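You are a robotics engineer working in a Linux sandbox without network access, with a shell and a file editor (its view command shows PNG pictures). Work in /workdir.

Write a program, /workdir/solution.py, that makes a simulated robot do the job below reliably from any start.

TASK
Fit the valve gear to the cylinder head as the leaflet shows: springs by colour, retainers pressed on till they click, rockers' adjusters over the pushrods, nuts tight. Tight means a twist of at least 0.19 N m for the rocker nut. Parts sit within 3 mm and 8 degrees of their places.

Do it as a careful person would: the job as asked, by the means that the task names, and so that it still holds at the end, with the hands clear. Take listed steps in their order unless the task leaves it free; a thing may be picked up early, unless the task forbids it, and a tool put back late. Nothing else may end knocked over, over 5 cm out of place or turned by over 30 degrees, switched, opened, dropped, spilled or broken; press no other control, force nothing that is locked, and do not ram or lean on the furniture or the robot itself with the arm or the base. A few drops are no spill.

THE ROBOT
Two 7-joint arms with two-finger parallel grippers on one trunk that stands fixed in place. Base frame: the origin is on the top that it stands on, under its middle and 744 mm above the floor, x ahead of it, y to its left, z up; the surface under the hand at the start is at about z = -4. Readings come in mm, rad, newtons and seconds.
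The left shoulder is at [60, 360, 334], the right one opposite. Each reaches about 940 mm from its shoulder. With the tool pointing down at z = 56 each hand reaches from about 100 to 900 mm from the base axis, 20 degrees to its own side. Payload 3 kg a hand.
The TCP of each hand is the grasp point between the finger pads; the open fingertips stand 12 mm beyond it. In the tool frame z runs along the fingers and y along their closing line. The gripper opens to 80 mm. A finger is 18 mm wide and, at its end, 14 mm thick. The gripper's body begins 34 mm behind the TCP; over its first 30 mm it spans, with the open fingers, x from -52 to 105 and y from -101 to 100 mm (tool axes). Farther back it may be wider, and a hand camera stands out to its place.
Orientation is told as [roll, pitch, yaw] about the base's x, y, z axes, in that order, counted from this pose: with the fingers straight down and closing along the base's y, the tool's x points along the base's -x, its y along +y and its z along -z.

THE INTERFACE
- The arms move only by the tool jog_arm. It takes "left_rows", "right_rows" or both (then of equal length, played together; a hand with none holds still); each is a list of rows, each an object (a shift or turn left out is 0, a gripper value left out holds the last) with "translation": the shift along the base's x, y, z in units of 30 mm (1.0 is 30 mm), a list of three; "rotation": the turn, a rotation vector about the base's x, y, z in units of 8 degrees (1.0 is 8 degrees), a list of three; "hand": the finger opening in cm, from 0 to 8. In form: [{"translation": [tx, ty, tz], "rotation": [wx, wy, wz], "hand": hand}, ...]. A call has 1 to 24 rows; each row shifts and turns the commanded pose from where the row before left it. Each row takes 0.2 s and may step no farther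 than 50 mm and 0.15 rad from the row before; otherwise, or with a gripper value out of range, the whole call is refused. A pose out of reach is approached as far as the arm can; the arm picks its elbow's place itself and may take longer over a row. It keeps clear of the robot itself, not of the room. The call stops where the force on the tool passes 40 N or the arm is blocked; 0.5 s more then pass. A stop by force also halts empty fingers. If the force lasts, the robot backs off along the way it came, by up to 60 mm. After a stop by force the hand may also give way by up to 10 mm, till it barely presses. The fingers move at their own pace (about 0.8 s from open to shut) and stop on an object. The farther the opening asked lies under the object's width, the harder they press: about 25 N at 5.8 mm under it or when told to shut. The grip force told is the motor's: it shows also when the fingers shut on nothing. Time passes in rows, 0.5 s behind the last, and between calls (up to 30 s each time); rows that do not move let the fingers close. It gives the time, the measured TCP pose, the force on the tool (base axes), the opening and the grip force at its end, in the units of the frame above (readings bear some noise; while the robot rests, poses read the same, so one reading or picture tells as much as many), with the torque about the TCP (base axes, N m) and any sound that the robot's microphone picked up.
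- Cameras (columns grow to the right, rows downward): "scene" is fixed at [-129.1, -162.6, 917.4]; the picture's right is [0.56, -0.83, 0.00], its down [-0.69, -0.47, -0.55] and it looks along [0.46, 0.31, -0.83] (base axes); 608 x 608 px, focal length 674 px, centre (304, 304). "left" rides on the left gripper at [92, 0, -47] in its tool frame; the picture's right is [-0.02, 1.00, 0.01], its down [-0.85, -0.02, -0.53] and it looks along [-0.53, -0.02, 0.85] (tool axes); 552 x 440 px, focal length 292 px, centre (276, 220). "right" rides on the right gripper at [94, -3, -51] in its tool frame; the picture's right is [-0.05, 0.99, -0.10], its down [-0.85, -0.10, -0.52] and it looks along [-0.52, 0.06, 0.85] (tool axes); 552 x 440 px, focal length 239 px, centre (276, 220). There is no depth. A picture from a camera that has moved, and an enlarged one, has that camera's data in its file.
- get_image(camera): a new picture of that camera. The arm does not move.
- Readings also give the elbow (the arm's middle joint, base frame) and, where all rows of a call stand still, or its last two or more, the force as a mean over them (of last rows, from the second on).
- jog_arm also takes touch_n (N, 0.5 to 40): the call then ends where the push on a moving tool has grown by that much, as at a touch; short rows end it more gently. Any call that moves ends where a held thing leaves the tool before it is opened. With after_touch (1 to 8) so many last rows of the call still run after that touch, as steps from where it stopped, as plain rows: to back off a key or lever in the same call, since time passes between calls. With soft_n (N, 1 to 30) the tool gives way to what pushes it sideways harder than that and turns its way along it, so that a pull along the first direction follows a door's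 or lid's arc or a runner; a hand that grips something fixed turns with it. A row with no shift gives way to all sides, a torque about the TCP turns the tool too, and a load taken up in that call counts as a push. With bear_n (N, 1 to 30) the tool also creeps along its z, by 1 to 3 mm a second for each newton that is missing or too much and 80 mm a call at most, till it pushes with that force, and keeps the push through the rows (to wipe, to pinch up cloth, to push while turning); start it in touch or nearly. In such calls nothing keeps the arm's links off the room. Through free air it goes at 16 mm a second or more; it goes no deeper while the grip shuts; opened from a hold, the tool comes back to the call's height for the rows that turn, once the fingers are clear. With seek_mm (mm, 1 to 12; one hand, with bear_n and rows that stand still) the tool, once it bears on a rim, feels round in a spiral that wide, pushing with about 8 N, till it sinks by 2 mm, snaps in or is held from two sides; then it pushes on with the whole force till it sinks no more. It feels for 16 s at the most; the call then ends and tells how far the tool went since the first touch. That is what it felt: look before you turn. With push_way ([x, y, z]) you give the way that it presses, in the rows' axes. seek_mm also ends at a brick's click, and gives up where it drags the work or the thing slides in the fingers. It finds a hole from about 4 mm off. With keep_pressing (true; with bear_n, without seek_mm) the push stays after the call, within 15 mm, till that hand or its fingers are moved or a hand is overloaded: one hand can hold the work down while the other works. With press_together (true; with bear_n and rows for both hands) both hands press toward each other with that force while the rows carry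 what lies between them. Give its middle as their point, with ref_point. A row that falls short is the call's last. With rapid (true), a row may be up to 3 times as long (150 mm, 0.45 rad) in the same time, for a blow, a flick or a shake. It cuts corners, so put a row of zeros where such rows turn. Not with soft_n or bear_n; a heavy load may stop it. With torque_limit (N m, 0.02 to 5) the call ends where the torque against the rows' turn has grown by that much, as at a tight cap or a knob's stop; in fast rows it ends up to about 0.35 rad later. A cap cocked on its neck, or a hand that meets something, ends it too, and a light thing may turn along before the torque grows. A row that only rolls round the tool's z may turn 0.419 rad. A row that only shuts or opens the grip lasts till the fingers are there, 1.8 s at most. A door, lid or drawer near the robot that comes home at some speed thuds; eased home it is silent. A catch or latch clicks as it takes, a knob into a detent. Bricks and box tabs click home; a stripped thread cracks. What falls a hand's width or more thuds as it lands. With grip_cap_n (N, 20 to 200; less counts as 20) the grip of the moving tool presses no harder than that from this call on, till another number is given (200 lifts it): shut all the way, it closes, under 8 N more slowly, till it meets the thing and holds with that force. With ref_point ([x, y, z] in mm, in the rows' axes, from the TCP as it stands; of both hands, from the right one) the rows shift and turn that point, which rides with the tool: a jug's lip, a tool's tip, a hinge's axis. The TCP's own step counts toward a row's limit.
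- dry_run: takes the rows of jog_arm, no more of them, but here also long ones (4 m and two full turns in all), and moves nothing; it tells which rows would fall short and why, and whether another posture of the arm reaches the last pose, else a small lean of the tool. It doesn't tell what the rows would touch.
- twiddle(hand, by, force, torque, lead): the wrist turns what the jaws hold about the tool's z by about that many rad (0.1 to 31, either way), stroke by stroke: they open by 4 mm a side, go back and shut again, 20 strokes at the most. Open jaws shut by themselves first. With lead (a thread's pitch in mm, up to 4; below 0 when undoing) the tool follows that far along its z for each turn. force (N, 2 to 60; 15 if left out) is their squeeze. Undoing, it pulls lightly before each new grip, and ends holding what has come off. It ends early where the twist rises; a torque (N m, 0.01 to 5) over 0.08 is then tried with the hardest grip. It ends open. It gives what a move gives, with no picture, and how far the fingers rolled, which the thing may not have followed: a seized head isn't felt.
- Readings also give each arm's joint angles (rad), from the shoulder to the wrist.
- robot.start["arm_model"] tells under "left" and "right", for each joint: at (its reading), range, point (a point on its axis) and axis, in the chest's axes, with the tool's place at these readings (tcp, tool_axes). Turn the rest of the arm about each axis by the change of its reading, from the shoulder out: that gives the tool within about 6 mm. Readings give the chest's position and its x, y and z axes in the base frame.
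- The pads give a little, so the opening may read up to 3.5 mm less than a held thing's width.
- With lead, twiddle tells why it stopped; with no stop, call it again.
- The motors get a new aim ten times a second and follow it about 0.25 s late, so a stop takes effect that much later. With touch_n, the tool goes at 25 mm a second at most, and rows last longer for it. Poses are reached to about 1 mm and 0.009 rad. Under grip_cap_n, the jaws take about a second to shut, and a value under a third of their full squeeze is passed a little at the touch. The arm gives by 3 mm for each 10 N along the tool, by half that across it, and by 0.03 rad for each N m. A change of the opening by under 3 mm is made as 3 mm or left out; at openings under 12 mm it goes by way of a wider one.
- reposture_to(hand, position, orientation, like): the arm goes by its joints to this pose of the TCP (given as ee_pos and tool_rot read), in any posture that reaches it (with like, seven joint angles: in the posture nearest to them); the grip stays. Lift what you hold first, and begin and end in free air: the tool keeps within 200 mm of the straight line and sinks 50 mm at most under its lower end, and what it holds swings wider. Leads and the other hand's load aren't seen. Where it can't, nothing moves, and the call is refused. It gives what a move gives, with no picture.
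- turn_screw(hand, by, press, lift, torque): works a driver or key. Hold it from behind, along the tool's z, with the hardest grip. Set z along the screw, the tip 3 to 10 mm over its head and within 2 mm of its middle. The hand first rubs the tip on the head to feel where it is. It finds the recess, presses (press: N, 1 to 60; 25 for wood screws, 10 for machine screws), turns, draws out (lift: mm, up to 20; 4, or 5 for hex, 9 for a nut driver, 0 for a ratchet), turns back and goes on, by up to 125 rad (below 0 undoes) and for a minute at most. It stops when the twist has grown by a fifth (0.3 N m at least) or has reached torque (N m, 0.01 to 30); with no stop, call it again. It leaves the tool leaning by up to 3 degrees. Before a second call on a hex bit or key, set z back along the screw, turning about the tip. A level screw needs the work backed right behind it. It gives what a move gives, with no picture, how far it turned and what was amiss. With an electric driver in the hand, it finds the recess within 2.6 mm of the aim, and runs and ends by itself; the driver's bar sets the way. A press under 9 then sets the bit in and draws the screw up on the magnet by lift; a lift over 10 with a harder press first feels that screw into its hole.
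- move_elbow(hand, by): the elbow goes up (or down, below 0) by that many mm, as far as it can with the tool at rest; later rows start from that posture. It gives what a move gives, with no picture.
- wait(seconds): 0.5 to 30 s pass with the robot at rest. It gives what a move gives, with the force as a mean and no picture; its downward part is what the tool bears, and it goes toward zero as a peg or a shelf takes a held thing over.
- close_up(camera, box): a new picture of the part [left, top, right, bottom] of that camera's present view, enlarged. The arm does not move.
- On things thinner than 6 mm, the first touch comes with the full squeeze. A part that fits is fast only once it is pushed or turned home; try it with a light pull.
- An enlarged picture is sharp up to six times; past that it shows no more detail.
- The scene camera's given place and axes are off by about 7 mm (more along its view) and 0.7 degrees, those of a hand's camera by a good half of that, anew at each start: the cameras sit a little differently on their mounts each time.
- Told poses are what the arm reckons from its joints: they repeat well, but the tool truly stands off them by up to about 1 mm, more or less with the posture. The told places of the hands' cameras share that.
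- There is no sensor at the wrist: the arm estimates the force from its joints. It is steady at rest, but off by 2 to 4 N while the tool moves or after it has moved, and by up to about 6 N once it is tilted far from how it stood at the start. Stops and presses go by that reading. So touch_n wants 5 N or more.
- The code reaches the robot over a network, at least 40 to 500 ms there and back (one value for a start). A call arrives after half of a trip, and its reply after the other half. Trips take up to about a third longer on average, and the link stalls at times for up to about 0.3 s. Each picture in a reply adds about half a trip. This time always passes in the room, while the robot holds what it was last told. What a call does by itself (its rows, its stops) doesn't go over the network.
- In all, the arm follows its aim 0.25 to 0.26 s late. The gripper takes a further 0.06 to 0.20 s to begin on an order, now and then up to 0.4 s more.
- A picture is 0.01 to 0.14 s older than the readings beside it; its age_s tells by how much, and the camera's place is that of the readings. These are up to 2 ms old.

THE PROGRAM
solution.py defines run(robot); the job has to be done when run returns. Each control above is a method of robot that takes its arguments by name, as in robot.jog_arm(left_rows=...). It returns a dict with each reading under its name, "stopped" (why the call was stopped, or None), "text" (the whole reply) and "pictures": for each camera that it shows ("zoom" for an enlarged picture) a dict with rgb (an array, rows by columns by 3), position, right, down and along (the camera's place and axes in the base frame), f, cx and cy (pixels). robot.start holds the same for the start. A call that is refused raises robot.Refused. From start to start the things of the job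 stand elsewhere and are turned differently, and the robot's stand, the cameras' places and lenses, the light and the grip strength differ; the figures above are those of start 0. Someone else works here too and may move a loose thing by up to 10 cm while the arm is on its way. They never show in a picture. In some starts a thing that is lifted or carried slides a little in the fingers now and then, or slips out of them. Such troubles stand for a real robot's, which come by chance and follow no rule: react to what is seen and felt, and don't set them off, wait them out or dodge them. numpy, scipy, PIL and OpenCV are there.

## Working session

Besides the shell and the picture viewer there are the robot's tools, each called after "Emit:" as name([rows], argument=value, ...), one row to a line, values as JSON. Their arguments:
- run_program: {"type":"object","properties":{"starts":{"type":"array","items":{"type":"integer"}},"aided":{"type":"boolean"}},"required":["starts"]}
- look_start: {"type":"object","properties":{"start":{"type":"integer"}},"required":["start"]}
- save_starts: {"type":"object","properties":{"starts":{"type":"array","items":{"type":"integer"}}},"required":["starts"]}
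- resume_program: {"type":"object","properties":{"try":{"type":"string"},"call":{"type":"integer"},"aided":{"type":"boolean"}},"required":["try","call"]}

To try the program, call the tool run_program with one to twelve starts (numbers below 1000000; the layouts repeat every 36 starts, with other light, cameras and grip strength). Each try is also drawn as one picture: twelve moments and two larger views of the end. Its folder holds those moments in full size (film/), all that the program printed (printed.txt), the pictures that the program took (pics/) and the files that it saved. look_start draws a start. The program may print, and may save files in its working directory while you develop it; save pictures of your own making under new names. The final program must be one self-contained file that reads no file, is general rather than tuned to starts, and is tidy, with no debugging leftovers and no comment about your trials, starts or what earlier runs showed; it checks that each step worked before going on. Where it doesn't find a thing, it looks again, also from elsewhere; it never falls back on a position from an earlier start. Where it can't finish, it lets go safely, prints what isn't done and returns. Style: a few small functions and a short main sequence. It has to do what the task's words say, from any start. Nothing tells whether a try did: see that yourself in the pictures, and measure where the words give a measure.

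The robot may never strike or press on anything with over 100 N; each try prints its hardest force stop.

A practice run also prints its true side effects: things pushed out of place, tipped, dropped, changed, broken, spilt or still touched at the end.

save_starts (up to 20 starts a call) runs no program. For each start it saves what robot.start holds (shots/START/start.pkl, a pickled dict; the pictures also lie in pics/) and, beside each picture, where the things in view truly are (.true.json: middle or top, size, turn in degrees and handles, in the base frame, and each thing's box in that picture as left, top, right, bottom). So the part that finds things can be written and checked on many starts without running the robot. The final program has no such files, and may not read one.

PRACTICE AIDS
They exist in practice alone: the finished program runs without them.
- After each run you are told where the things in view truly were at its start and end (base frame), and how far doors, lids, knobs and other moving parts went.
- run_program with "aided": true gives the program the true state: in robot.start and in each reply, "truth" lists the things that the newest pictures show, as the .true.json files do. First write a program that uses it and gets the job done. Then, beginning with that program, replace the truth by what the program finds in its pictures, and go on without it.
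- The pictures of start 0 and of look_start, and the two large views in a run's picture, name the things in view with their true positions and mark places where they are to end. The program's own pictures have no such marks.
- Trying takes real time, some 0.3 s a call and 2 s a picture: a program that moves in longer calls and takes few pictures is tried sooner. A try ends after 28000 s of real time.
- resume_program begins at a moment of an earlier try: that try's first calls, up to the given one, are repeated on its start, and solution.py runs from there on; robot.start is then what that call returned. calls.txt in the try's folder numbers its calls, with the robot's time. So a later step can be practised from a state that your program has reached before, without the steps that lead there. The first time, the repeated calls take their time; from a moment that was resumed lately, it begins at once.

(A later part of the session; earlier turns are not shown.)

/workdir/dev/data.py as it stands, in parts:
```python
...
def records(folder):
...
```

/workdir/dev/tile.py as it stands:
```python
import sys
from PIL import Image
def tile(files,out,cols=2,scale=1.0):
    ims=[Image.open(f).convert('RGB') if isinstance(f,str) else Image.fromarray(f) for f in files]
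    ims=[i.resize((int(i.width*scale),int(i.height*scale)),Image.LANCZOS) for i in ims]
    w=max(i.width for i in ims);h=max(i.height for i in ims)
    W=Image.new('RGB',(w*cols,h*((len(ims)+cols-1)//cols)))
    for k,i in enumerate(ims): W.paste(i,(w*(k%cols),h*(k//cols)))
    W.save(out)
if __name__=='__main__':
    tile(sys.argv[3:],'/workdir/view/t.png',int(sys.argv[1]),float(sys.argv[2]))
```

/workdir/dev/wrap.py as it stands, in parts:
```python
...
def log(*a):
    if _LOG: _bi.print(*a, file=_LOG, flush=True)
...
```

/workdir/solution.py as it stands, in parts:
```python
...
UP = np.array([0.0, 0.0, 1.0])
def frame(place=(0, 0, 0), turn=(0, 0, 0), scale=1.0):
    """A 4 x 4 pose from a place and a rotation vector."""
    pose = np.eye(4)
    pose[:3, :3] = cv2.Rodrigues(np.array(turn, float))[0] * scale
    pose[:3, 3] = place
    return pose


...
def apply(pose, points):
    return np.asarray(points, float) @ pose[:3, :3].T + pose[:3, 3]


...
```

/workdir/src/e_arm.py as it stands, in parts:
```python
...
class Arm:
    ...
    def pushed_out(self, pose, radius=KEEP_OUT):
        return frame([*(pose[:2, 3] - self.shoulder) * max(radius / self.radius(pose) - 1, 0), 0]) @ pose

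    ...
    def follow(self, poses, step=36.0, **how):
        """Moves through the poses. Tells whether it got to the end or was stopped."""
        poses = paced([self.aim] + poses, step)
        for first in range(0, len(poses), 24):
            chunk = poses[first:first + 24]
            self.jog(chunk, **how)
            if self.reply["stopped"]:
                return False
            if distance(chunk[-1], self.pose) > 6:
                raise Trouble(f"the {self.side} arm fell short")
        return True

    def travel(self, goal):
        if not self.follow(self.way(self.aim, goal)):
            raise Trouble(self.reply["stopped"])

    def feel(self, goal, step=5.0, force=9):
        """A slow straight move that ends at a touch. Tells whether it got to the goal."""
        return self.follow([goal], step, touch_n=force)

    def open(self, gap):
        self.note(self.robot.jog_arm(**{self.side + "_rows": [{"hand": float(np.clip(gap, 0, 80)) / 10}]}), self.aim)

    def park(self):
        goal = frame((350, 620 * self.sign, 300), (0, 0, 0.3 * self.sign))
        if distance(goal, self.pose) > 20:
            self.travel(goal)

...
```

View /workdir/runs/016_start0/film.png

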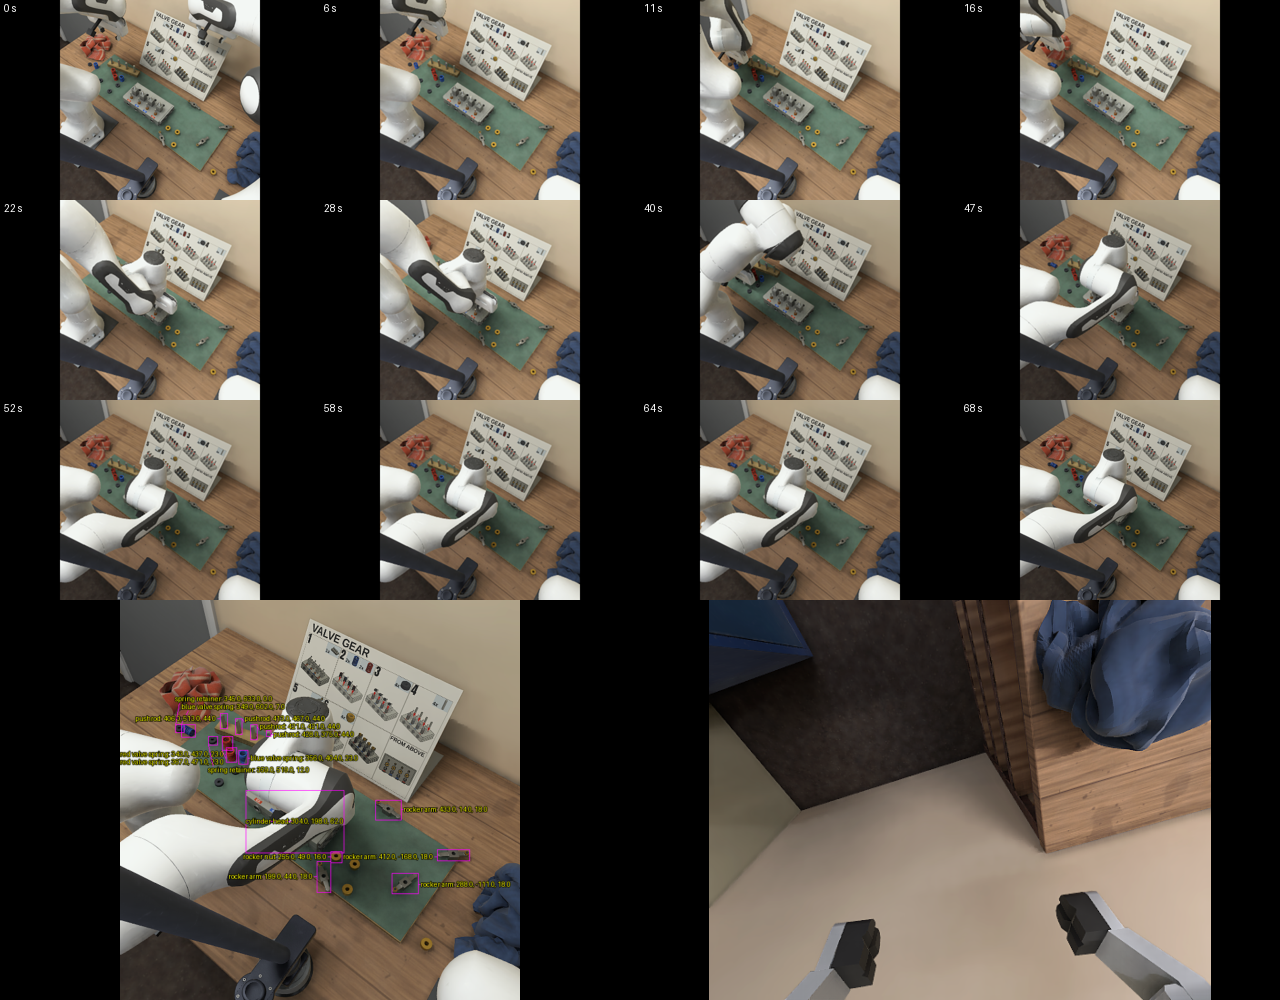

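```bash
cd /workdir && python3 -c "
import sys; sys.path.insert(0,'dev')
from data import *
R=records('016_start0')
for r in R[38:]: print(r[0],r[1],r[2]); print([l for l in r[3]['text'].split('\n') if not l.startswith(('right','chest'))])
print(R[8][2])
"; tail -5 runs/016_start0/calls.txt
```

```text
38 jog_arm {'left_rows': [{}, {}, {}, {}], 'bear_n': 30}
['time_s: 64.2', 'left_ee_pos: [268.2, 127.1, 104.9]', 'left_tool_rot: [-0.004, 0.002, -0.058]', 'left_wrist_force: [-7.2, 2.4, 29.2]', 'left_mean force: [-7.23, 2.37, 28.97]', 'left_torque: [0.08, 0.05, 0.04]', 'left_finger_gap: 0.0', 'left_grasp_force: 19.8', 'left_joint angles: [-0.377, -1.194, 1.613, 2.864, 1.508, 1.201, -0.138]', 'left_elbow: [-184.0, 175.0, 447.0]', "left joints allow a turn about the tool's z of: [3.491, -2.094]", 'stops so far: 1, the hardest at 40 N']
39 get_image {'camera': 'left'}
['taken']
40 jog_arm {'left_rows': [{'hand': 3.2}]}
['time_s: 67.0', 'left_ee_pos: [268.1, 127.0, 105.2]', 'left_tool_rot: [-0.004, 0.004, -0.058]', 'left_wrist_force: [-0.2, -0.6, 0.9]', 'left_mean force: [-0.3, -0.57, 1.23]', 'left_torque: [0.16, -0.07, 0.0]', 'left_finger_gap: 31.9', 'left_grasp_force: 0.2', 'left_joint angles: [-0.377, -1.192, 1.611, 2.864, 1.504, 1.201, -0.138]', 'left_elbow: [-184.1, 175.0, 447.9]', "left joints allow a turn about the tool's z of: [3.491, -2.094]", 'stops so far: 1, the hardest at 40 N']
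41 jog_arm {'left_rows': [{'translation': [0.00035168786569291416, 0.007127894203753252, 0.8455333333333338], 'rotation': [0.013707779258257375, -0.01085392534680868, -0.007182011733530315]}, {'translation': [0.00035168786569291416, 0.007127894203753252, 0.8455333333333328], 'rotation': [0.013707779258257386, -0.010853925346808683, -0.007182011733530301]}]}
['time_s: 68.2', 'left_ee_pos: [268.5, 128.2, 146.4]', 'left_tool_rot: [0.002, -0.005, -0.058]', 'left_wrist_force: [1.4, -0.3, -1.2]', 'left_torque: [0.18, -0.12, 0.01]', 'left_finger_gap: 31.9', 'left_grasp_force: 0.0', 'left_joint angles: [-0.311, -1.223, 1.449, 2.878, 1.358, 1.262, -0.093]', 'left_elbow: [-194.9, 192.0, 451.1]', "left joints allow a turn about the tool's z of: [5.061, -2.094]", 'stops so far: 1, the hardest at 40 N']
{'left_rows': [{'translation': [-0.0038465058620810546, 0.004131432222235768, 1.0655277120142672], 'rotation': [0.0, 0.004897523372658094, 0.0]}, {'translation': [-0.003353494137919218, 0.003601901111096595, 1.065529628466407], 'rotation': [0.0, 0.004269801349435078, 0.0]}, {'translation': [0.0, 0.0, 1.0655426642842196], 'rotation': [0.0, 0.0, 0.0]}, {'translation': [0.0, 0.0, 1.06554266428422], 'rotation': [0.0, 0.0, 0.0]}, {'translation': [0.0, 0.0, 1.0655426642842192], 'rotation': [0.0, 0.0, 0.0]}]}
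37 62.4 s get_image
38 64.2 s jog_arm
39 64.5 s get_image
40 67.0 s jog_arm
41 68.2 s jog_arm
```

```bash
cd /workdir && sed -i 's/if distance(chunk\[-1\], self.pose) > 6:/if distance(chunk[-1], self.pose) > (5 if "short" in self.reply["text"] else 13):/' src/e_arm.py && cat > dev/e10.py <<'EOF'
S=.932
def hp(h,u,v,z):
    o,yaw={'left':([302.07,198.38,50.2],-1.6274),'right':([302.98,198.35,50.8],-1.634)}[h]
    return apply(frame(o,(0,0,yaw),S),[u,v,z])
def pick(a,name,spots,dz,yaw,w):
  for x,y in spots:
    a.travel(a.pushed_out(frame((x,y,190),(0,0,yaw)))); a.open(w+12); a.follow([frame((x,y,120),(0,0,yaw))],20)
    T=[t for c in (a.side,'scene') for t in a.robot.get_image(camera=c)['truth'] if name in t['name'] and t['tilt']<5 and t['centre'][2]<50]
    t=min(T,key=lambda t:norm(np.subtract(t['centre'][:2],(x,y)))); x,y=t['centre'][:2]; ztip=t['foot_top_z'][0]+dz; log(t)
    if 'arm' in name: yaw=np.radians(t['yaw'])+np.pi/2
    a.follow([frame((x,y,120),(0,0,yaw)),frame((x,y,ztip+42),(0,0,yaw))],20); a.feel(frame((x,y,ztip+12),(0,0,yaw)))
    a.open(0); a.follow([frame((x,y,ztip+72),(0,0,yaw)),a.pushed_out(frame((x,y,200),(0,0,yaw)))])
    if a.gap>5: return
def tr(a,z=55):
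    o=a.robot.get_image(camera=a.side); log('     TRUTH',[(t['name'],t['centre'],t['yaw'],t['tilt'],t['foot_top_z']) for t in o['truth'] if t['centre'][2]>z and 'head' not in t['name']])
def bear(a,n,rows=4,**k):
    a.reply=a.robot.jog_arm(**{a.side+'_rows':[{}]*rows},bear_n=n,**k); a.aim=a.pose
def run(robot):
    L,R=[Arm(robot,s) for s in ('left','right')]
    R.follow([frame((450,0,340))]); R.park(); Y=(0,0,-.06)
    def put(a,p,up,gap,step=3):
        a.travel(frame((p[0],p[1],200),Y)); a.follow([frame(p+up*UP,Y)],20); tr(a); log('seat',p); assert a.gap>5; a.feel(frame(p-3*UP,Y),step,6)
    def leave(a,p,gap):
        a.open(gap); a.follow([frame(p+60*UP,Y)]); tr(a); a.follow([frame((p[0],p[1],200),Y)])
    pick(L,'valve spring',[(345,577),(356,405),(367,471)],22*S,0,23)
    p=hp('left',78,-32,22)+12*UP; put(L,p,50,32); leave(L,p,32)
    pick(L,'retainer',[(288,494),(344,631)],1.8,0,24)
    p=hp('left',78,-32,36)+12*UP; put(L,p,20,32,2); tr(L)
    for n in (8,12,16,20,25,30):
        bear(L,n); tr(L)
    leave(L,p,32)
    pick(L,'pushrod',[(427.8,375.4),(421,421)],46,0,11)
    p=hp('left',78,32,45.5)-3*UP; put(L,p,28,22); leave(L,p,22)
    L.park()
    pick(R,'rocker arm',[(288.2,-110.5),(412,-168)],5.5,1.218+np.pi/2,19)
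    p=hp('right',78,0,40)+17.5*UP; put(R,p,36,28); leave(R,p,28)
    pick(R,'nut',[(254.7,48.7)]*2,8*S,0,24)
    p=hp('right',78,0,66)+12*UP; put(R,p,20,28); tr(R)
EOF
cat src/[a-e]*.py dev/e10.py dev/wrap.py > solution.py
```

```text
(no output)
```

Emit:
run_program(starts=[0], aided=true)

```text
start 0: the program crashed; ended at 163 s after 105 calls; force stops 3, the hardest at 40 N; side effects: none; picture: runs/017_start0/film.png
truly, at the start (base frame, mm): cylinder head middle [304.0, 198.0, 62.0], turned -93.0 degrees; red valve spring middle [343.0, 437.0, 23.0], turned 136.0 degrees; pushrod middle [428.0, 375.0, 44.0], turned -155.0 degrees; rocker arm middle [433.0, 14.0, 18.0], turned -5.0 degrees; blue valve spring middle [345.0, 577.0, 23.0], turned 102.0 degrees; pushrod middle [421.0, 421.0, 44.0], turned -40.0 degrees; rocker arm middle [288.0, -111.0, 18.0], turned 70.0 degrees; blue valve spring middle [356.0, 405.0, 23.0], turned 26.0 degrees; pushrod middle [413.0, 467.0, 44.0], turned 107.0 degrees; rocker arm middle [198.0, 44.0, 18.0], turned -38.0 degrees; red valve spring middle [367.0, 471.0, 23.0], turned -150.0 degrees; pushrod middle [406.0, 513.0, 44.0], turned 33.0 degrees; rocker arm middle [412.0, -168.0, 18.0], turned -144.0 degrees; spring retainer middle [344.0, 631.0, 0.0], turned -122.0 degrees; rocker nut middle [255.0, 49.0, 16.0], turned -142.0 degrees; spring retainer middle [288.0, 494.0, 12.0], turned -97.0 degrees
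truly, at the end (base frame, mm): cylinder head middle [304.0, 198.0, 62.0], turned -93.0 degrees; red valve spring middle [343.0, 437.0, 23.0], turned 136.0 degrees; pushrod middle [328.0, 124.0, 61.0], turned -158.0 degrees; rocker arm middle [433.0, 14.0, 18.0], turned -5.0 degrees; blue valve spring middle [269.0, 128.0, 66.0], turned 99.0 degrees; pushrod middle [421.0, 421.0, 44.0], turned -40.0 degrees; rocker arm middle [299.0, 126.0, 98.0], turned -94.0 degrees; blue valve spring middle [356.0, 405.0, 23.0], turned 26.0 degrees; pushrod middle [413.0, 467.0, 44.0], turned 107.0 degrees; rocker arm middle [198.0, 44.0, 18.0], turned -38.0 degrees; red valve spring middle [367.0, 471.0, 23.0], turned -150.0 degrees; pushrod middle [406.0, 513.0, 44.0], turned 33.0 degrees; rocker arm middle [412.0, -168.0, 18.0], turned -144.0 degrees; rocker nut middle [255.0, 49.0, 16.0], turned -142.0 degrees; spring retainer middle [269.0, 127.0, 88.0], turned -108.0 degrees; rocker nut middle [262.0, 3.0, 16.0], turned 47.0 degrees
Traceback (most recent call last):
  File "solution.py", line 646, in run
    _real_run(_Rec(robot))
    ~~~~~~~~~^^^^^^^^^^^^^
  File "solution.py", line 609, in run
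    p=hp('right',78,0,66)+12*UP; put(R,p,20,28); tr(R)
                                 ~~~^^^^^^^^^^^
  File "solution.py", line 593, in put
    a.travel(frame((p[0],p[1],200),Y)); a.follow([frame(p+up*UP,Y)],20); tr(a); log('seat',p); assert a.gap>5; a.feel(frame(p-3*UP,Y),step,6)
                                                                                                      ^^^^^^^
AssertionError
```

```bash
cd /workdir && sed 's/stops so far[^N]*N//; s/; the commanded.*//' runs/017_start0/log.txt | grep -v get_image | cut -c1-330
```

```text
  #1 jog r t=1.5  [449.9, 0.1, 339.6] [0.002, -0.002, -0.002] F[1.0, 1.5, -1.3] Tz0.02 g80.2/0.1
  #2 jog r t=6.1  [349.1, -619.4, 299.8] [0.003, 0.002, -0.298] F[0.9, 2.1, -0.9] Tz-0.05 g80.2/0.0
  #3 jog l t=7.9  [344.4, 577.3, 189.6] [-0.005, 0.0, 0.005] F[1.1, -1.0, -0.9] Tz0.12 g80.2/0.1
  #4 jog l t=9.3  [344.5, 576.9, 189.8] [-0.002, 0.0, 0.005] F[1.2, -0.9, -0.4] Tz0.08 g35.0/0.1
  #5 jog l t=10.9  [344.9, 577.5, 120.1] [0.0, -0.003, -0.003] F[1.5, -0.7, -0.4] Tz0.05 g35.0/0.0
{'name': 'blue valve spring', 'centre': [345.0, 577.0, 23.0], 'size': [22.0, 22.0, 32.0], 'yaw': 102.0, 'tilt': 0, 'foot_top_z': [7.0, 39.0]}
  #8 jog l t=13.3  [345.2, 576.7, 69.3] [0.005, 0.002, -0.003] F[1.3, 0.5, -0.6] Tz0.05 g35.0/0.1
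  #9 jog l t=15.3 {'touch_n': 9} [345.1, 576.8, 39.7] [-0.002, -0.002, -0.002] F[0.0, -0.6, 1.7] Tz0.05 g35.0/0.0
  #10 jog l t=16.7  [345.1, 576.7, 39.8] [-0.002, -0.002, -0.002] F[0.0, -0.7, 1.9] Tz0.06 g21.3/24.9
  #11 jog l t=18.6  [344.9, 576.9, 200.1] [-0.002, -0.002, -0.002] F[1.9, 0.5, -1.1] Tz-0.08 g21.3/25.2
  #12 jog l t=22.4  [268.2, 127.7, 200.1] [0.0, 0.005, -0.059] F[0.9, 2.2, 1.0] Tz-0.01 g21.3/24.8
  #13 jog l t=24.0  [268.4, 127.5, 132.4] [0.0, 0.004, -0.059] F[1.9, 1.0, -0.4] Tz0.11 g21.3/24.7
     TRUTH [('blue valve spring', [268.0, 128.0, 116.0], 99.0, 0, [100.0, 132.0])]
seat [268.18 127.49  82.7 ]
  #15 jog l t=29.1 {'touch_n': 6} [268.0, 127.7, 82.3] [0.0, -0.007, -0.058] F[-1.2, -0.2, 6.3] Tz0.05 g21.3/25.3 stopped in row 18 (left hand): the force on the tool changed by as much as was asked
  #16 jog l t=30.4  [268.0, 127.7, 82.3] [0.0, -0.007, -0.059] F[0.5, -1.3, 0.3] Tz0.04 g32.3/0.0
  #17 jog l t=31.6  [267.7, 127.2, 143.1] [-0.004, 0.002, -0.059] F[2.3, -0.8, -0.1] Tz-0.11 g32.3/0.0
     TRUTH [('blue valve spring', [268.0, 128.0, 66.0], 99.0, 0, [50.0, 82.0])]
  #19 jog l t=33.3  [268.3, 127.6, 200.6] [0.002, 0.003, -0.059] F[1.4, 0.3, -0.3] Tz0.01 g32.3/0.1
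  #20 jog l t=36.5  [331.4, 519.7, 190.0] [0.002, 0.0, -0.004] F[3.0, -0.3, 1.8] Tz0.02 g32.3/0.0
  #21 jog l t=37.5  [331.5, 519.9, 190.1] [0.005, 0.002, -0.003] F[2.8, 0.2, 1.9] Tz0.02 g36.1/0.0
  #22 jog l t=40.3  [288.2, 494.2, 119.5] [0.002, -0.003, -0.002] F[2.6, -1.0, 1.2] Tz0.08 g36.1/0.1
{'name': 'spring retainer', 'centre': [288.0, 494.0, 12.0], 'size': [23.0, 23.0, 8.0], 'yaw': -97.0, 'tilt': 0, 'foot_top_z': [7.0, 16.0]}
  #25 jog l t=42.9  [288.1, 493.6, 51.0] [0.0, -0.003, -0.002] F[2.4, -1.0, 1.4] Tz0.15 g36.1/0.1
  #26 jog l t=45.1 {'touch_n': 9} [288.1, 494.3, 21.1] [0.0, -0.003, -0.002] F[-0.4, 0.8, 1.0] Tz0.11 g36.1/0.2
  #27 jog l t=46.4  [288.1, 494.2, 21.1] [0.0, -0.003, 0.007] F[0.1, 0.4, 1.9] Tz0.1 g22.4/25.0
  #28 jog l t=48.6  [332.0, 519.0, 200.0] [-0.002, 0.005, 0.0] F[-0.4, 0.2, 0.7] Tz0.05 g22.4/25.6
  #29 jog l t=52.1  [267.5, 127.6, 200.1] [0.002, -0.002, -0.063] F[2.4, -0.9, 1.4] Tz0.03 g22.0/25.0
  #30 jog l t=53.9  [268.5, 127.5, 115.1] [0.0, 0.0, -0.064] F[2.6, -0.4, 0.2] Tz0.12 g22.0/24.8
     TRUTH [('blue valve spring', [268.0, 128.0, 66.0], 99.0, 0, [50.0, 82.0]), ('spring retainer', [269.0, 128.0, 106.0], -107.0, 0, [102.0, 110.0]), ('valve gear leaflet', [595.0, 195.0, 129.0], -93.0, 0, [-4.0, 262.0])]
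seat [268.18 127.49  95.75]
  #32 jog l t=57.6 {'touch_n': 6} [268.8, 127.4, 97.1] [0.001, -0.001, -0.054] F[1.6, -1.8, 0.5] Tz0.2 g22.0/25.2 stopped in row 12 (left hand): the force on the tool changed by as much as was asked
     TRUTH [('blue valve spring', [268.0, 128.0, 66.0], 99.0, 0, [50.0, 82.0]), ('spring retainer', [269.0, 127.0, 88.0], -106.0, 0, [83.0, 92.0]), ('valve gear leaflet', [595.0, 195.0, 129.0], -93.0, 0, [-4.0, 262.0])]
  #34 jog l t=59.7 {'bear_n': 8} [268.8, 127.4, 96.8] [0.001, -0.001, -0.054] F[0.0, -1.5, 6.9] Tz0.19 g22.0/25.3
     TRUTH [('blue valve spring', [268.0, 128.0, 66.0], 99.0, 0, [50.0, 82.0]), ('spring retainer', [269.0, 127.0, 87.0], -106.0, 0, [83.0, 92.0]), ('valve gear leaflet', [595.0, 195.0, 129.0], -93.0, 0, [-4.0, 262.0])]
  #36 jog l t=61.8 {'bear_n': 12} [268.9, 127.3, 96.6] [0.0, -0.001, -0.054] F[-1.5, -1.1, 12.6] Tz0.18 g22.0/25.5
     TRUTH [('blue valve spring', [268.0, 128.0, 66.0], 99.0, 0, [50.0, 82.0]), ('spring retainer', [269.0, 127.0, 87.0], -106.0, 0, [83.0, 92.0]), ('valve gear leaflet', [595.0, 195.0, 129.0], -93.0, 0, [-4.0, 262.0])]
  #38 jog l t=63.9 {'bear_n': 16} [268.8, 127.4, 95.9] [0.0, -0.003, -0.054] F[-1.4, -0.7, 15.0] Tz0.21 g22.0/24.9
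     TRUTH [('blue valve spring', [268.0, 128.0, 66.0], 99.0, 0, [50.0, 82.0]), ('spring retainer', [269.0, 127.0, 87.0], -107.0, 0, [83.0, 91.0]), ('valve gear leaflet', [595.0, 195.0, 129.0], -93.0, 0, [-4.0, 262.0])]
  #40 jog l t=66.0 {'bear_n': 20} [269.4, 127.3, 93.8] [0.001, -0.003, -0.054] F[-1.9, -0.6, 18.0] Tz0.26 g22.0/25.0
     TRUTH [('blue valve spring', [268.0, 128.0, 66.0], 99.0, 0, [50.0, 82.0]), ('spring retainer', [269.0, 127.0, 87.0], -108.0, 0, [83.0, 91.0]), ('valve gear leaflet', [595.0, 195.0, 129.0], -93.0, 0, [-4.0, 262.0])]
  #42 jog l t=68.0 {'bear_n': 25} [269.5, 127.3, 93.6] [0.005, -0.003, -0.054] F[-0.9, 0.9, 25.6] Tz0.26 g22.0/25.2
     TRUTH [('blue valve spring', [269.0, 128.0, 66.0], 99.0, 0, [50.0, 82.0]), ('spring retainer', [269.0, 127.0, 87.0], -108.0, 0, [83.0, 91.0]), ('valve gear leaflet', [595.0, 195.0, 129.0], -93.0, 0, [-4.0, 262.0])]
  #44 jog l t=70.0 {'bear_n': 30} [269.5, 127.2, 93.5] [0.005, -0.005, -0.054] F[-1.6, 0.8, 28.9] Tz0.27 g22.0/25.2
     TRUTH [('blue valve spring', [269.0, 128.0, 66.0], 99.0, 0, [50.0, 82.0]), ('spring retainer', [269.0, 127.0, 87.0], -108.0, 0, [83.0, 91.0]), ('valve gear leaflet', [595.0, 195.0, 129.0], -93.0, 0, [-4.0, 262.0])]
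  #46 jog l t=72.6  [269.4, 127.4, 94.0] [0.005, -0.003, -0.054] F[1.9, 0.6, 0.1] Tz0.16 g31.9/0.1
  #47 jog l t=73.8  [267.5, 127.5, 145.8] [-0.005, 0.006, -0.063] F[0.8, 0.8, -0.3] Tz0.08 g31.9/0.0
     TRUTH [('blue valve spring', [269.0, 128.0, 66.0], 99.0, 0, [50.0, 82.0]), ('spring retainer', [269.0, 127.0, 88.0], -108.0, 0, [83.0, 92.0]), ('valve gear leaflet', [595.0, 195.0, 129.0], -93.0, 0, [-4.0, 262.0])]
  #49 jog l t=75.6  [268.3, 127.2, 199.9] [-0.002, -0.004, -0.061] F[1.6, 0.7, 1.1] Tz0.08 g31.9/0.1
  #50 jog l t=78.2  [428.3, 375.7, 190.6] [-0.002, 0.004, 0.004] F[2.1, -0.8, 0.7] Tz-0.05 g31.9/0.1
  #51 jog l t=79.4  [428.0, 376.0, 190.5] [0.0, 0.0, -0.003] F[2.6, -0.5, 0.2] Tz-0.01 g23.2/0.0
  #52 jog l t=81.0  [428.0, 374.8, 120.3] [0.0, 0.002, -0.003] F[-0.2, -1.4, 0.3] Tz0.06 g23.2/0.0
{'name': 'pushrod', 'centre': [428.0, 375.0, 44.0], 'size': [11.0, 11.0, 61.0], 'yaw': -155.0, 'tilt': 0, 'foot_top_z': [13.0, 75.0]}
  #55 jog l t=83.0  [427.6, 374.4, 100.7] [0.0, 0.0, 0.005] F[1.6, 0.7, 1.8] Tz0.15 g23.2/0.1
  #56 jog l t=85.0 {'touch_n': 9} [428.0, 374.5, 70.5] [0.0, 0.0, 0.005] F[1.6, 0.6, 0.1] Tz0.1 g23.2/0.1
  #57 jog l t=86.6  [427.9, 374.4, 70.5] [-0.002, 0.0, -0.002] F[1.1, 0.3, 0.4] Tz0.08 g10.3/24.5
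  #58 jog l t=88.2  [427.4, 375.8, 200.7] [-0.002, 0.0, 0.0] F[0.9, 0.2, -2.3] Tz0.08 g10.3/25.0
  #59 jog l t=90.8  [327.3, 123.9, 199.9] [0.004, 0.002, -0.059] F[2.1, 0.6, 0.5] Tz0.09 g10.3/24.8
  #60 jog l t=92.6  [327.7, 124.0, 117.0] [-0.001, -0.002, -0.059] F[2.0, 0.0, -0.7] Tz0.15 g10.3/25.3
     TRUTH [('pushrod', [328.0, 124.0, 91.0], -158.0, 0, [60.0, 122.0]), ('blue valve spring', [269.0, 128.0, 66.0], 99.0, 0, [50.0, 82.0]), ('spring retainer', [269.0, 127.0, 88.0], -108.0, 0, [83.0, 92.0]), ('valve gear leaflet', [595.0, 195.0, 129.0], -93.0, 0, [-4.0, 262.0])]
seat [327.73 124.11  89.61]
  #62 jog l t=96.2 {'touch_n': 6} [327.8, 124.2, 87.4] [0.0, -0.002, -0.059] F[2.0, 0.7, 2.5] Tz0.16 g10.3/24.7
  #63 jog l t=97.4  [327.7, 124.2, 87.3] [-0.001, -0.002, -0.059] F[2.4, 0.8, 0.9] Tz0.16 g22.4/0.1
  #64 jog l t=98.6  [327.5, 124.1, 149.8] [-0.001, -0.003, -0.059] F[2.0, 1.2, 2.6] Tz-0.08 g22.4/0.2
     TRUTH [('pushrod', [328.0, 124.0, 61.0], -158.0, 0, [30.0, 91.0]), ('blue valve spring', [269.0, 128.0, 66.0], 99.0, 0, [50.0, 82.0]), ('spring retainer', [269.0, 127.0, 88.0], -108.0, 0, [83.0, 92.0]), ('valve gear leaflet', [595.0, 195.0, 129.0], -93.0, 0, [-4.0, 262.0])]
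  #66 jog l t=100.3  [327.2, 124.2, 200.5] [-0.001, -0.003, -0.059] F[-1.2, -0.9, -0.9] Tz-0.09 g22.4/0.1
  #67 jog l t=104.9  [350.4, 619.1, 300.3] [0.002, 0.007, 0.302] F[2.2, -0.5, 0.2] Tz0.02 g22.4/0.1
  #68 jog r t=110.5  [287.3, -110.4, 191.0] [0.003, -0.003, 2.794] F[-1.1, 0.2, -0.3] Tz-0.07 g80.2/0.1
  #69 jog r t=112.1  [287.5, -110.9, 191.1] [0.002, -0.005, 2.789] F[-0.8, 0.3, -0.3] Tz-0.07 g30.8/0.2
  #70 jog r t=113.8  [288.0, -110.7, 119.9] [-0.003, -0.002, 2.789] F[-0.3, 0.1, 0.1] Tz0.13 g30.8/0.1
{'name': 'rocker arm', 'centre': [288.0, -111.0, 18.0], 'size': [19.0, 73.0, 21.0], 'yaw': 70.0, 'tilt': 0, 'foot_top_z': [8.0, 29.0]}
  #73 jog r t=116.4  [288.2, -110.7, 55.9] [0.0, 0.002, 2.791] F[-0.3, 0.2, -0.1] Tz0.05 g30.8/0.1
  #74 jog r t=118.6 {'touch_n': 9} [287.5, -110.7, 25.4] [0.002, 0.003, 2.789] F[0.6, 1.5, -1.1] Tz0.1 g30.8/0.1
  #75 jog r t=119.8  [287.2, -110.9, 25.5] [0.004, 0.004, 2.789] F[0.7, 1.4, -1.0] Tz0.1 g18.2/24.8
  #76 jog r t=121.8  [288.4, -111.9, 199.9] [-0.002, -0.002, 2.789] F[0.2, 0.6, -2.4] Tz-0.1 g18.2/24.4
  #77 jog r t=127.0  [299.2, 126.2, 199.7] [0.0, -0.006, -0.061] F[-0.4, -0.2, -1.8] Tz-0.08 g18.2/24.8
  #78 jog r t=128.7  [299.1, 125.9, 141.1] [-0.003, 0.002, -0.058] F[0.6, 1.0, -1.0] Tz0.09 g18.2/24.5
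     TRUTH [('pushrod', [328.0, 124.0, 61.0], -158.0, 0, [30.0, 91.0]), ('blue valve spring', [269.0, 128.0, 66.0], 99.0, 0, [50.0, 82.0]), ('rocker arm', [298.0, 126.0, 134.0], -93.0, 0, [123.0, 145.0]), ('spring retainer', [269.0, 127.0, 88.0], -108.0, 0, [83.0, 92.0])]
seat [298.39 125.8  105.58]
  #80 jog r t=132.8 {'touch_n': 6} [298.9, 126.2, 105.6] [-0.003, 0.002, -0.058] F[1.0, 0.2, 0.4] Tz0.04 g18.2/25.1 stopped in row 13 (right hand): the force on the tool changed by as much as was asked
  #81 jog r t=134.0  [298.9, 126.2, 105.6] [-0.003, 0.002, -0.058] F[0.8, 0.7, -0.3] Tz0.04 g28.1/0.1
  #82 jog r t=135.3  [298.9, 124.8, 165.8] [0.008, 0.0, -0.058] F[0.2, 1.6, -1.6] Tz-0.03 g28.1/0.0
     TRUTH [('pushrod', [328.0, 124.0, 61.0], -158.0, 0, [30.0, 91.0]), ('blue valve spring', [269.0, 128.0, 66.0], 99.0, 0, [50.0, 82.0]), ('rocker arm', [298.0, 126.0, 98.0], -93.0, 0, [88.0, 109.0]), ('spring retainer', [269.0, 127.0, 88.0], -108.0, 0, [83.0, 92.0])]
  #84 jog r t=136.7  [297.8, 125.4, 200.1] [0.001, 0.0, -0.06] F[-0.2, 1.4, -2.7] Tz-0.04 g28.1/0.1
  #85 jog r t=138.2  [254.1, 48.2, 190.1] [0.007, -0.003, -0.005] F[1.0, 2.1, -0.7] Tz0.08 g28.1/0.1
  #86 jog r t=139.4  [254.5, 48.5, 190.1] [0.003, -0.002, -0.005] F[0.6, 2.3, -0.6] Tz0.07 g36.1/0.0
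  #87 jog r t=141.0  [255.4, 48.9, 119.5] [0.001, 0.0, 0.002] F[0.2, 0.5, 0.3] Tz0.01 g36.1/0.1
{'name': 'rocker nut', 'centre': [255.0, 49.0, 16.0], 'size': [23.0, 23.0, 17.0], 'yaw': -142.0, 'tilt': 0, 'foot_top_z': [7.0, 24.0]}
  #90 jog r t=144.0  [254.3, 49.4, 67.3] [0.003, -0.002, 0.003] F[0.7, 1.9, 0.5] Tz0.11 g36.1/0.0  stopped in row 4 (right hand): the force on the tool passed its limit at 40 N (the readings are from after the stop)
  #91 jog r t=145.1 {'touch_n': 9} [254.3, 49.3, 66.8] [0.009, -0.004, 0.003] F[0.4, 1.2, 0.0] Tz0.06 g36.1/0.1  stopped in row 2 (right hand): the force on the tool passed its limit at 40 N (the readings are from after the stop)
  #92 jog r t=146.5  [254.4, 49.4, 67.0] [0.011, -0.004, 0.003] F[0.2, 1.6, -0.1] Tz0.08 g0.0/18.6 
  #93 jog r t=148.4  [255.2, 48.9, 200.0] [-0.002, 0.0, 0.005] F[-0.1, 1.8, -1.8] Tz0.07 g0.0/18.7 
  #94 jog r t=149.4  [255.2, 48.9, 189.9] [-0.002, 0.0, 0.005] F[0.1, 1.5, 0.4] Tz0.26 g0.0/18.9 
  #95 jog r t=150.8  [255.3, 48.9, 189.7] [-0.002, 0.0, -0.004] F[0.2, 0.8, 0.4] Tz0.24 g36.1/0.0 
  #96 jog r t=152.4  [254.9, 48.8, 119.7] [-0.002, 0.0, -0.006] F[0.5, 1.0, 0.2] Tz0.1 g36.1/0.0 
{'name': 'rocker nut', 'centre': [255.0, 49.0, 16.0], 'size': [23.0, 23.0, 17.0], 'yaw': -142.0, 'tilt': 0, 'foot_top_z': [8.0, 24.0]}
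  #99 jog r t=155.2  [254.5, 50.0, 67.3] [0.0, -0.002, 0.005] F[-0.1, 0.9, 0.1] Tz0.06 g36.1/0.1  stopped in row 4 (right hand): the force on the tool passed its limit at 40 N (the readings are from after the stop)
  #100 jog r t=156.5 {'touch_n': 9} [255.1, 50.3, 66.6] [0.008, -0.005, 0.009] F[0.1, 1.2, 1.5] Tz0.12 g36.1/0.0  stopped in row 3 (right hand): the force on the tool changed by as much as was asked
  #101 jog r t=157.9  [255.1, 49.8, 67.2] [0.002, -0.005, 0.004] F[-1.0, 0.4, 2.2] Tz0.15 g0.0/19.7 
  #102 jog r t=159.5  [254.7, 47.7, 199.8] [-0.005, 0.005, -0.005] F[-0.5, 1.1, -0.9] Tz0.06 g0.0/20.0 
  #103 jog r t=161.0  [298.3, 125.8, 199.4] [-0.009, 0.003, -0.061] F[-0.3, -0.1, -0.7] Tz0.0 g0.0/19.8 
  #104 jog r t=162.4  [298.1, 126.3, 144.6] [-0.005, 0.002, -0.061] F[0.5, -0.3, -0.4] Tz0.16 g0.0/20.0 
     TRUTH [('pushrod', [328.0, 124.0, 61.0], -158.0, 0, [30.0, 91.0]), ('blue valve spring', [269.0, 128.0, 66.0], 99.0, 0, [50.0, 82.0]), ('rocker arm', [299.0, 126.0, 98.0], -94.0, 0, [88.0, 109.0]), ('spring retainer', [269.0, 127.0, 88.0], -108.0, 0, [83.0, 92.0])]
seat [298.39 125.8  124.31]
Traceback (most recent call last):
  File "solution.py", line 646, in run
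    _real_run(_Rec(robot))
    ~~~~~~~~~^^^^^^^^^^^^^
  File "solution.py", line 609, in run
    p=hp('right',78,0,66)+12*UP; put(R,p,20,28); tr(R)
                                 ~~~^^^^^^^^^^^
  File "solution.py", line 593, in put
    a.travel(frame((p[0],p[1],200),Y)); a.follow([frame(p+up*UP,Y)],20); tr(a); log('seat',p); assert a.gap>5; a.feel(frame(p-3*UP,Y),step,6)
                                                                                                      ^^^^^^^
AssertionError
```

```bash
cd /workdir && python3 -c "
import sys; sys.path.insert(0,'dev')
from data import *
R=records('017_start0')
for r in R:
    ex=[l for l in r[3]['text'].split('\n') if not l.startswith(('right','chest','left','time_s','stop','taken'))]
    if ex: print(r[0],r[1],ex[:3], [k for k in r[3] if not k.startswith(('left','right','chest'))])
print([r[3]['file'] for r in R if r[0] in (31,33,45,48)])
"; python3 dev/tile.py 2 1 runs/017_start0/pics/{007,008,014,015}_left.png; ls runs/017_start0/pics | head -30 | tr '\n' ' '
```

```text
['/workdir/runs/017_start0/pics/039_left.png', '/workdir/runs/017_start0/pics/042_left.png', '/workdir/runs/017_start0/pics/056_left.png', '/workdir/runs/017_start0/pics/059_left.png']
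000_left.json 000_left.png 000_right.json 000_right.png 000_scene.json 000_scene.png 007_left.json 007_left.png 009_scene.json 009_scene.png 018_left.json 018_left.png 023_left.json 023_left.png 029_left.json 029_left.png 030_scene.json 030_scene.png 039_left.json 039_left.png 042_left.json 042_left.png 044_left.json 044_left.png 046_left.json 046_left.png 049_left.json 049_left.png 051_left.json 051_left.png Traceback (most recent call last):
  File "/workdir/dev/tile.py", line 11, in <module>
    tile(sys.argv[3:],'/workdir/view/t.png',int(sys.argv[1]),float(sys.argv[2]))
    ~~~~^^^^^^^^^^^^^^^^^^^^^^^^^^^^^^^^^^^^^^^^^^^^^^^^^^^^^^^^^^^^^^^^^^^^^^^^
  File "/workdir/dev/tile.py", line 4, in tile
    ims=[Image.open(f).convert('RGB') if isinstance(f,str) else Image.fromarray(f) for f in files]
         ~~~~~~~~~~^^^
    fp = builtins.open(filename, "rb")
FileNotFoundError: [Errno 2] No such file or directory: 'runs/017_start0/pics/008_left.png'
```

View /workdir/view/t.png

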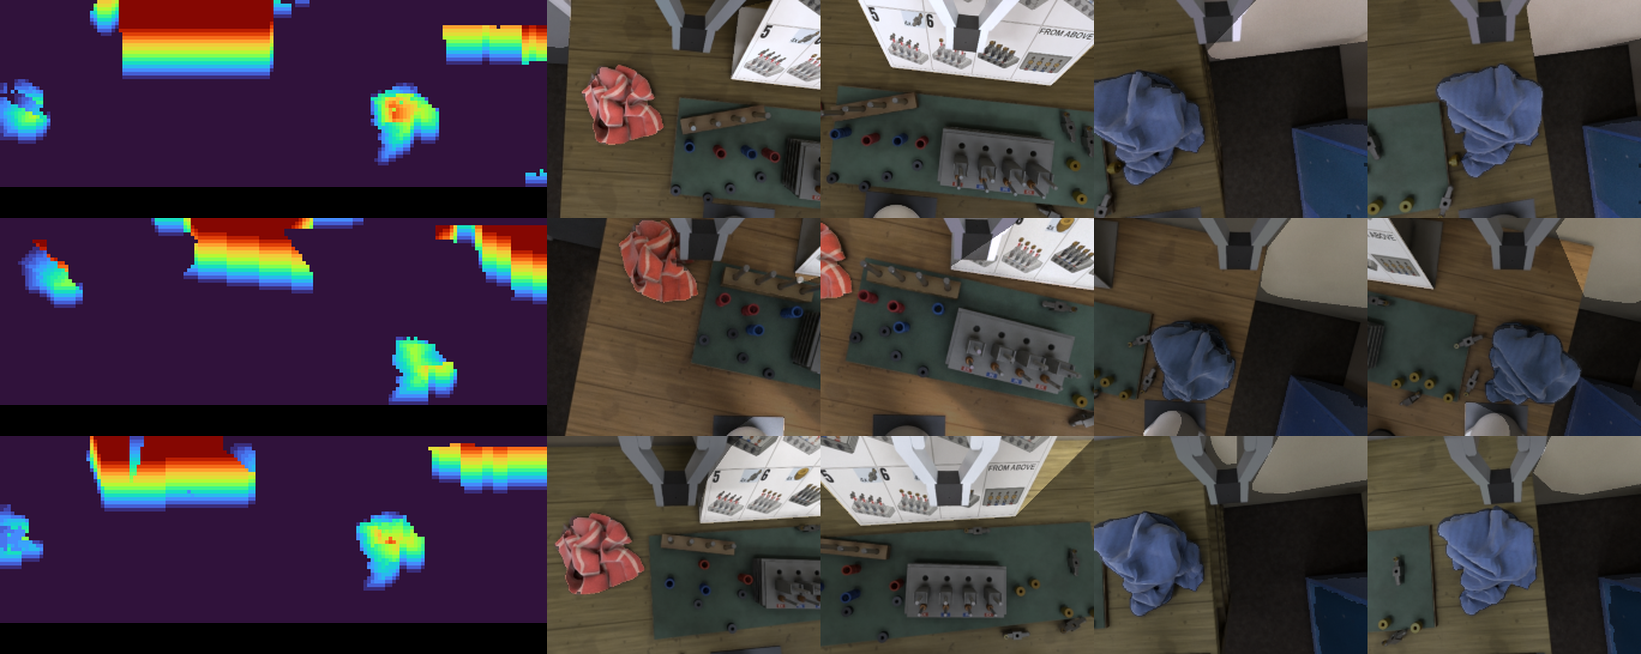

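```bash
cd /workdir && python3 - <<'EOF'
import sys; sys.path.insert(0,'dev')
from data import *
import cv2
ims=[cv2.resize(cv2.imread(f'runs/017_start0/pics/{n}_left.png')[120:440,130:450,::-1],None,fx=1.4,fy=1.4) for n in ('039','042','056','059')]
tile(ims,'view/t.png',4,1)
EOF
sed -n '30,34p' runs/017_start0/calls.txt
```

```text
30 53.9 s jog_arm
31 54.3 s get_image
32 57.6 s jog_arm
33 57.9 s get_image
34 59.7 s jog_arm
```

View /workdir/view/t.png

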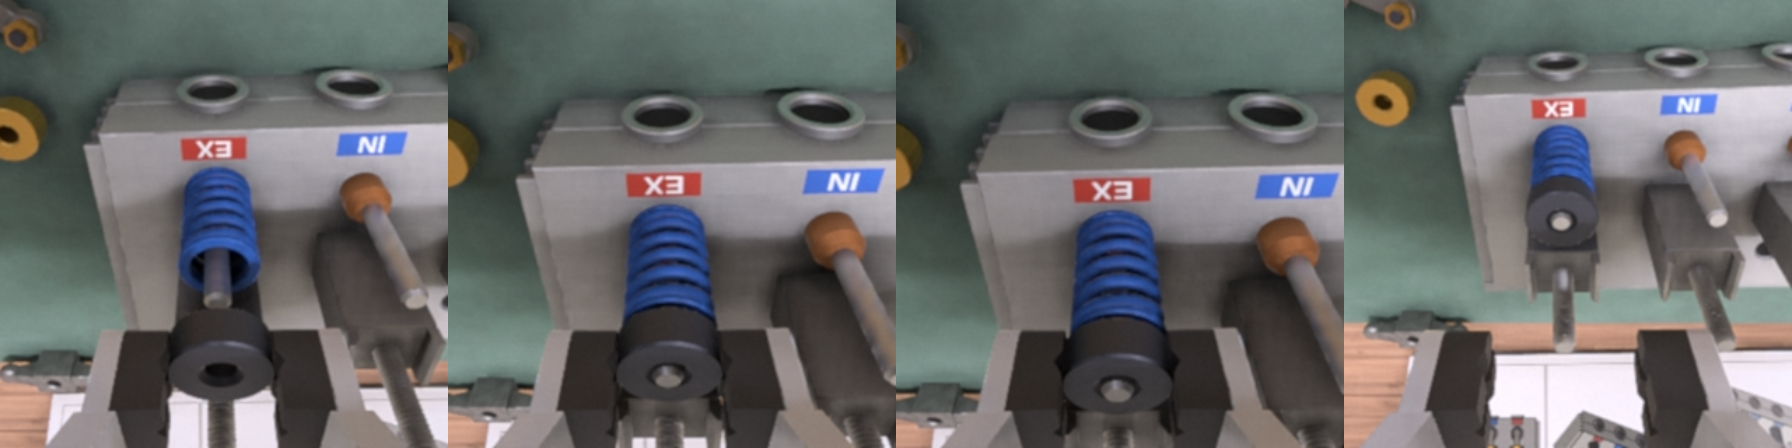

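```bash
cd /workdir && python3 -c "
import sys; sys.path.insert(0,'dev')
from data import *
R=records('017_start0')
print(R[32][3]['text'])
ks=set()
for r in R: ks|=set(r[3])
print(ks)
print([r[0] for r in R if 'lick' in r[3]['text'] or 'ound' in r[3]['text'] or 'hear' in r[3]['text']])
R=records('016_start0')
print([r[0] for r in R if 'lick' in r[3]['text'] or 'ound' in r[3]['text'] or 'hear' in r[3]['text'] or 'thud' in r[3]['text']])
"; ls view | head -50 | tr '\n' ' '; ls runs/004_start0 runs/005_start0 | tr '\n' ' '
```

```text
time_s: 57.6
left_ee_pos: [268.8, 127.4, 97.1]
left_tool_rot: [0.001, -0.001, -0.054]
left_wrist_force: [1.6, -1.8, 0.5]
left_torque: [0.32, 0.15, 0.2]
left_finger_gap: 22.0
left_grasp_force: 25.2
left_joint angles: [-0.389, -1.208, 1.649, 2.859, 1.538, 1.201, -0.141]
left_elbow: [-184.0, 170.9, 440.0]
right_ee_pos: [349.2, -619.4, 300.0]
right_tool_rot: [0.002, 0.0, -0.298]
right_wrist_force: [0.4, 0.1, -1.7]
right_torque: [-0.23, 0.13, -0.12]
right_finger_gap: 80.2
right_grasp_force: 0.1
right_joint angles: [0.005, -0.586, -0.703, 2.599, -0.422, 1.054, -0.093]
right_elbow: [-61.9, -413.9, 632.0]
left joints allow a turn about the tool's z of: [3.491, -2.094]
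chest position: [-0.1, -0.0, 334.1]
chest axes: [[1.0, 0.0, 0.0], [0.0, 1.0, 0.0], [0.0, 0.0, 1.0]]
stopped in row 12 (left hand): the force on the tool changed by as much as was asked; the commanded pose now lies on the row's line, as far along as the tool got
{'right_grasp_force', 'left_joint angles', 'pictures', 'right_mean force', 'stopped in row 4 (right hand)', 'text', 'stopped in row 3 (right hand)', 'arm_model', 'right_finger_gap', 'stopped in row 12 (left hand)', 'chest axes', 'left_tool_rot', 'left_grasp_force', 'right_tool_rot', 'left_elbow', 'file', 'taken', 'left_finger_gap', 'time_s', 'stopped', 'chest position', 'left_mean force', 'stopped in row 13 (right hand)', 'right_torque', 'truth', "right joints allow a turn about the tool's z of", 'stops so far', 'left_wrist_force', 'left_torque', 'right_joint angles', 'right_wrist_force', "left joints allow a turn about the tool's z of", 'right_ee_pos', 'left_ee_pos', 'right_elbow', 'stopped in row 2 (right hand)', 'stopped in row 18 (left hand)'}
[]
[]
s0.png s1.png s2.png s3.png s4.png s5.png s6.png s7.png s8.png s9.png t.png t2.png runs/004_start0: calls.txt film film.png head.pkl head.png l1.pkl l1.png l1z.pkl l1z.png l2.pkl l2.png l2z.pkl l2z.png l3.pkl l3.png leaf.pkl leaf.png leaf1.pkl leaf1.png leaf2.pkl leaf2.png parts.pkl parts.png pics printed.txt r1.pkl r1.png r1z.pkl r1z.png sc.pkl sc.png solution.py  runs/005_start0: calls.txt film film.png g0.pkl g0.png g1.pkl g1.png g2.pkl g2.png g3.pkl g3.png g4.pkl g4.png h0.pkl h0.png h1.pkl h1.png h2.pkl h2.png h3.pkl h3.png h4.pkl h4.png h5.pkl h5.png h6.pkl h6.png h7.pkl h7.png h8.pkl h8.png pics printed.txt solution.py 
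```

```bash
cd /workdir && sed '/^def run/,$d' dev/e10.py > dev/e10h.py && cat > dev/e11.py <<'EOF'
def run(robot):
    L,R=[Arm(robot,s) for s in ('left','right')]; Y=(0,0,-.06)
    def put(a,p,up,gap,step=3):
        a.travel(frame((p[0],p[1],200),Y)); a.follow([frame(p+up*UP,Y)],20); tr(a); log('seat',p); assert a.gap>5; a.feel(frame(p-3*UP,Y),step,6)
    def leave(a,p,gap):
        a.open(gap); a.follow([frame(p+60*UP,Y)]); tr(a); a.follow([frame((p[0],p[1],200),Y)])
    p=hp('left',78,-32,43)+12*UP
    L.open(9); L.follow([frame(p+15*UP,Y)],20); L.feel(frame(p-3*UP,Y),2,6); tr(L)
    for n in (10,15,18,21,24,27,30):
        bear(L,n); tr(L)
    leave(L,p,32)
    pick(L,'pushrod',[(427.8,375.4),(421,421)],46,0,11)
    p=hp('left',78,32,45.5)-3*UP; put(L,p,28,22); leave(L,p,22)
    L.park()
    pick(R,'rocker arm',[(288.2,-110.5),(412,-168)],5.5,1.218+np.pi/2,19)
    p=hp('right',78,0,40)+17.5*UP; put(R,p,36,28); leave(R,p,28)
    pick(R,'nut',[(254.7,48.7)]*2,8*S,1.5,24)
    p=hp('right',78,0,66)+12*UP; put(R,p,20,28); tr(R)
EOF
cat src/[a-e]*.py dev/e10h.py dev/e11.py dev/wrap.py > solution.py
cat > dev/lg.sh <<'EOF'
#!/bin/sh
sed "s/stops so far[^N]*N//; s/; the commanded pose now lies on the row's line, as far along as [a-z ]*//; s/; the commanded pose is now the m[a-z ]*//; s/the force on the tool changed by as much as was asked/touch/; s/, ('valve gear leaflet'[^)]*)//; s/ (\(left\|right\) hand)//" /workdir/runs/$1/log.txt | grep -v get_image
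EOF
chmod +x dev/lg.sh
```

```text
(no output)
```

Emit:
resume_program(try="017_start0", call=47, aided=true)

```text
start 0: the program ran to its end; ended at 182 s after 71 calls; force stops 0; side effects: head nut0 is still touched; picture: runs/018_start0/film.png
truly, at the start (base frame, mm): cylinder head middle [304.0, 198.0, 62.0], turned -93.0 degrees; red valve spring middle [343.0, 437.0, 23.0], turned 136.0 degrees; pushrod middle [428.0, 375.0, 44.0], turned -155.0 degrees; rocker arm middle [433.0, 14.0, 18.0], turned -5.0 degrees; blue valve spring middle [345.0, 577.0, 23.0], turned 102.0 degrees; pushrod middle [421.0, 421.0, 44.0], turned -40.0 degrees; rocker arm middle [288.0, -111.0, 18.0], turned 70.0 degrees; blue valve spring middle [356.0, 405.0, 23.0], turned 26.0 degrees; pushrod middle [413.0, 467.0, 44.0], turned 107.0 degrees; rocker arm middle [198.0, 44.0, 18.0], turned -38.0 degrees; red valve spring middle [367.0, 471.0, 23.0], turned -150.0 degrees; pushrod middle [406.0, 513.0, 44.0], turned 33.0 degrees; rocker arm middle [412.0, -168.0, 18.0], turned -144.0 degrees; spring retainer middle [344.0, 631.0, 0.0], turned -122.0 degrees; rocker nut middle [255.0, 49.0, 16.0], turned -142.0 degrees; spring retainer middle [288.0, 494.0, 12.0], turned -97.0 degrees
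truly, at the end (base frame, mm): cylinder head middle [304.0, 198.0, 62.0], turned -93.0 degrees; red valve spring middle [343.0, 437.0, 23.0], turned 136.0 degrees; pushrod middle [329.0, 124.0, 61.0], turned -158.0 degrees; rocker arm middle [433.0, 14.0, 18.0], turned -5.0 degrees; blue valve spring middle [269.0, 128.0, 66.0], turned 99.0 degrees; pushrod middle [421.0, 421.0, 44.0], turned -40.0 degrees; rocker arm middle [298.0, 126.0, 98.0], turned -93.0 degrees; blue valve spring middle [356.0, 405.0, 23.0], turned 26.0 degrees; pushrod middle [414.0, 467.0, 44.0], turned 107.0 degrees; rocker arm middle [198.0, 44.0, 18.0], turned -38.0 degrees; red valve spring middle [367.0, 471.0, 23.0], turned -150.0 degrees; pushrod middle [406.0, 513.0, 44.0], turned 33.0 degrees; rocker arm middle [412.0, -168.0, 18.0], turned -144.0 degrees; rocker nut middle [299.0, 126.0, 119.0], turned 130.0 degrees; spring retainer middle [269.0, 127.0, 86.0], turned -108.0 degrees; rocker nut middle [262.0, 3.0, 16.0], turned 47.0 degrees
```

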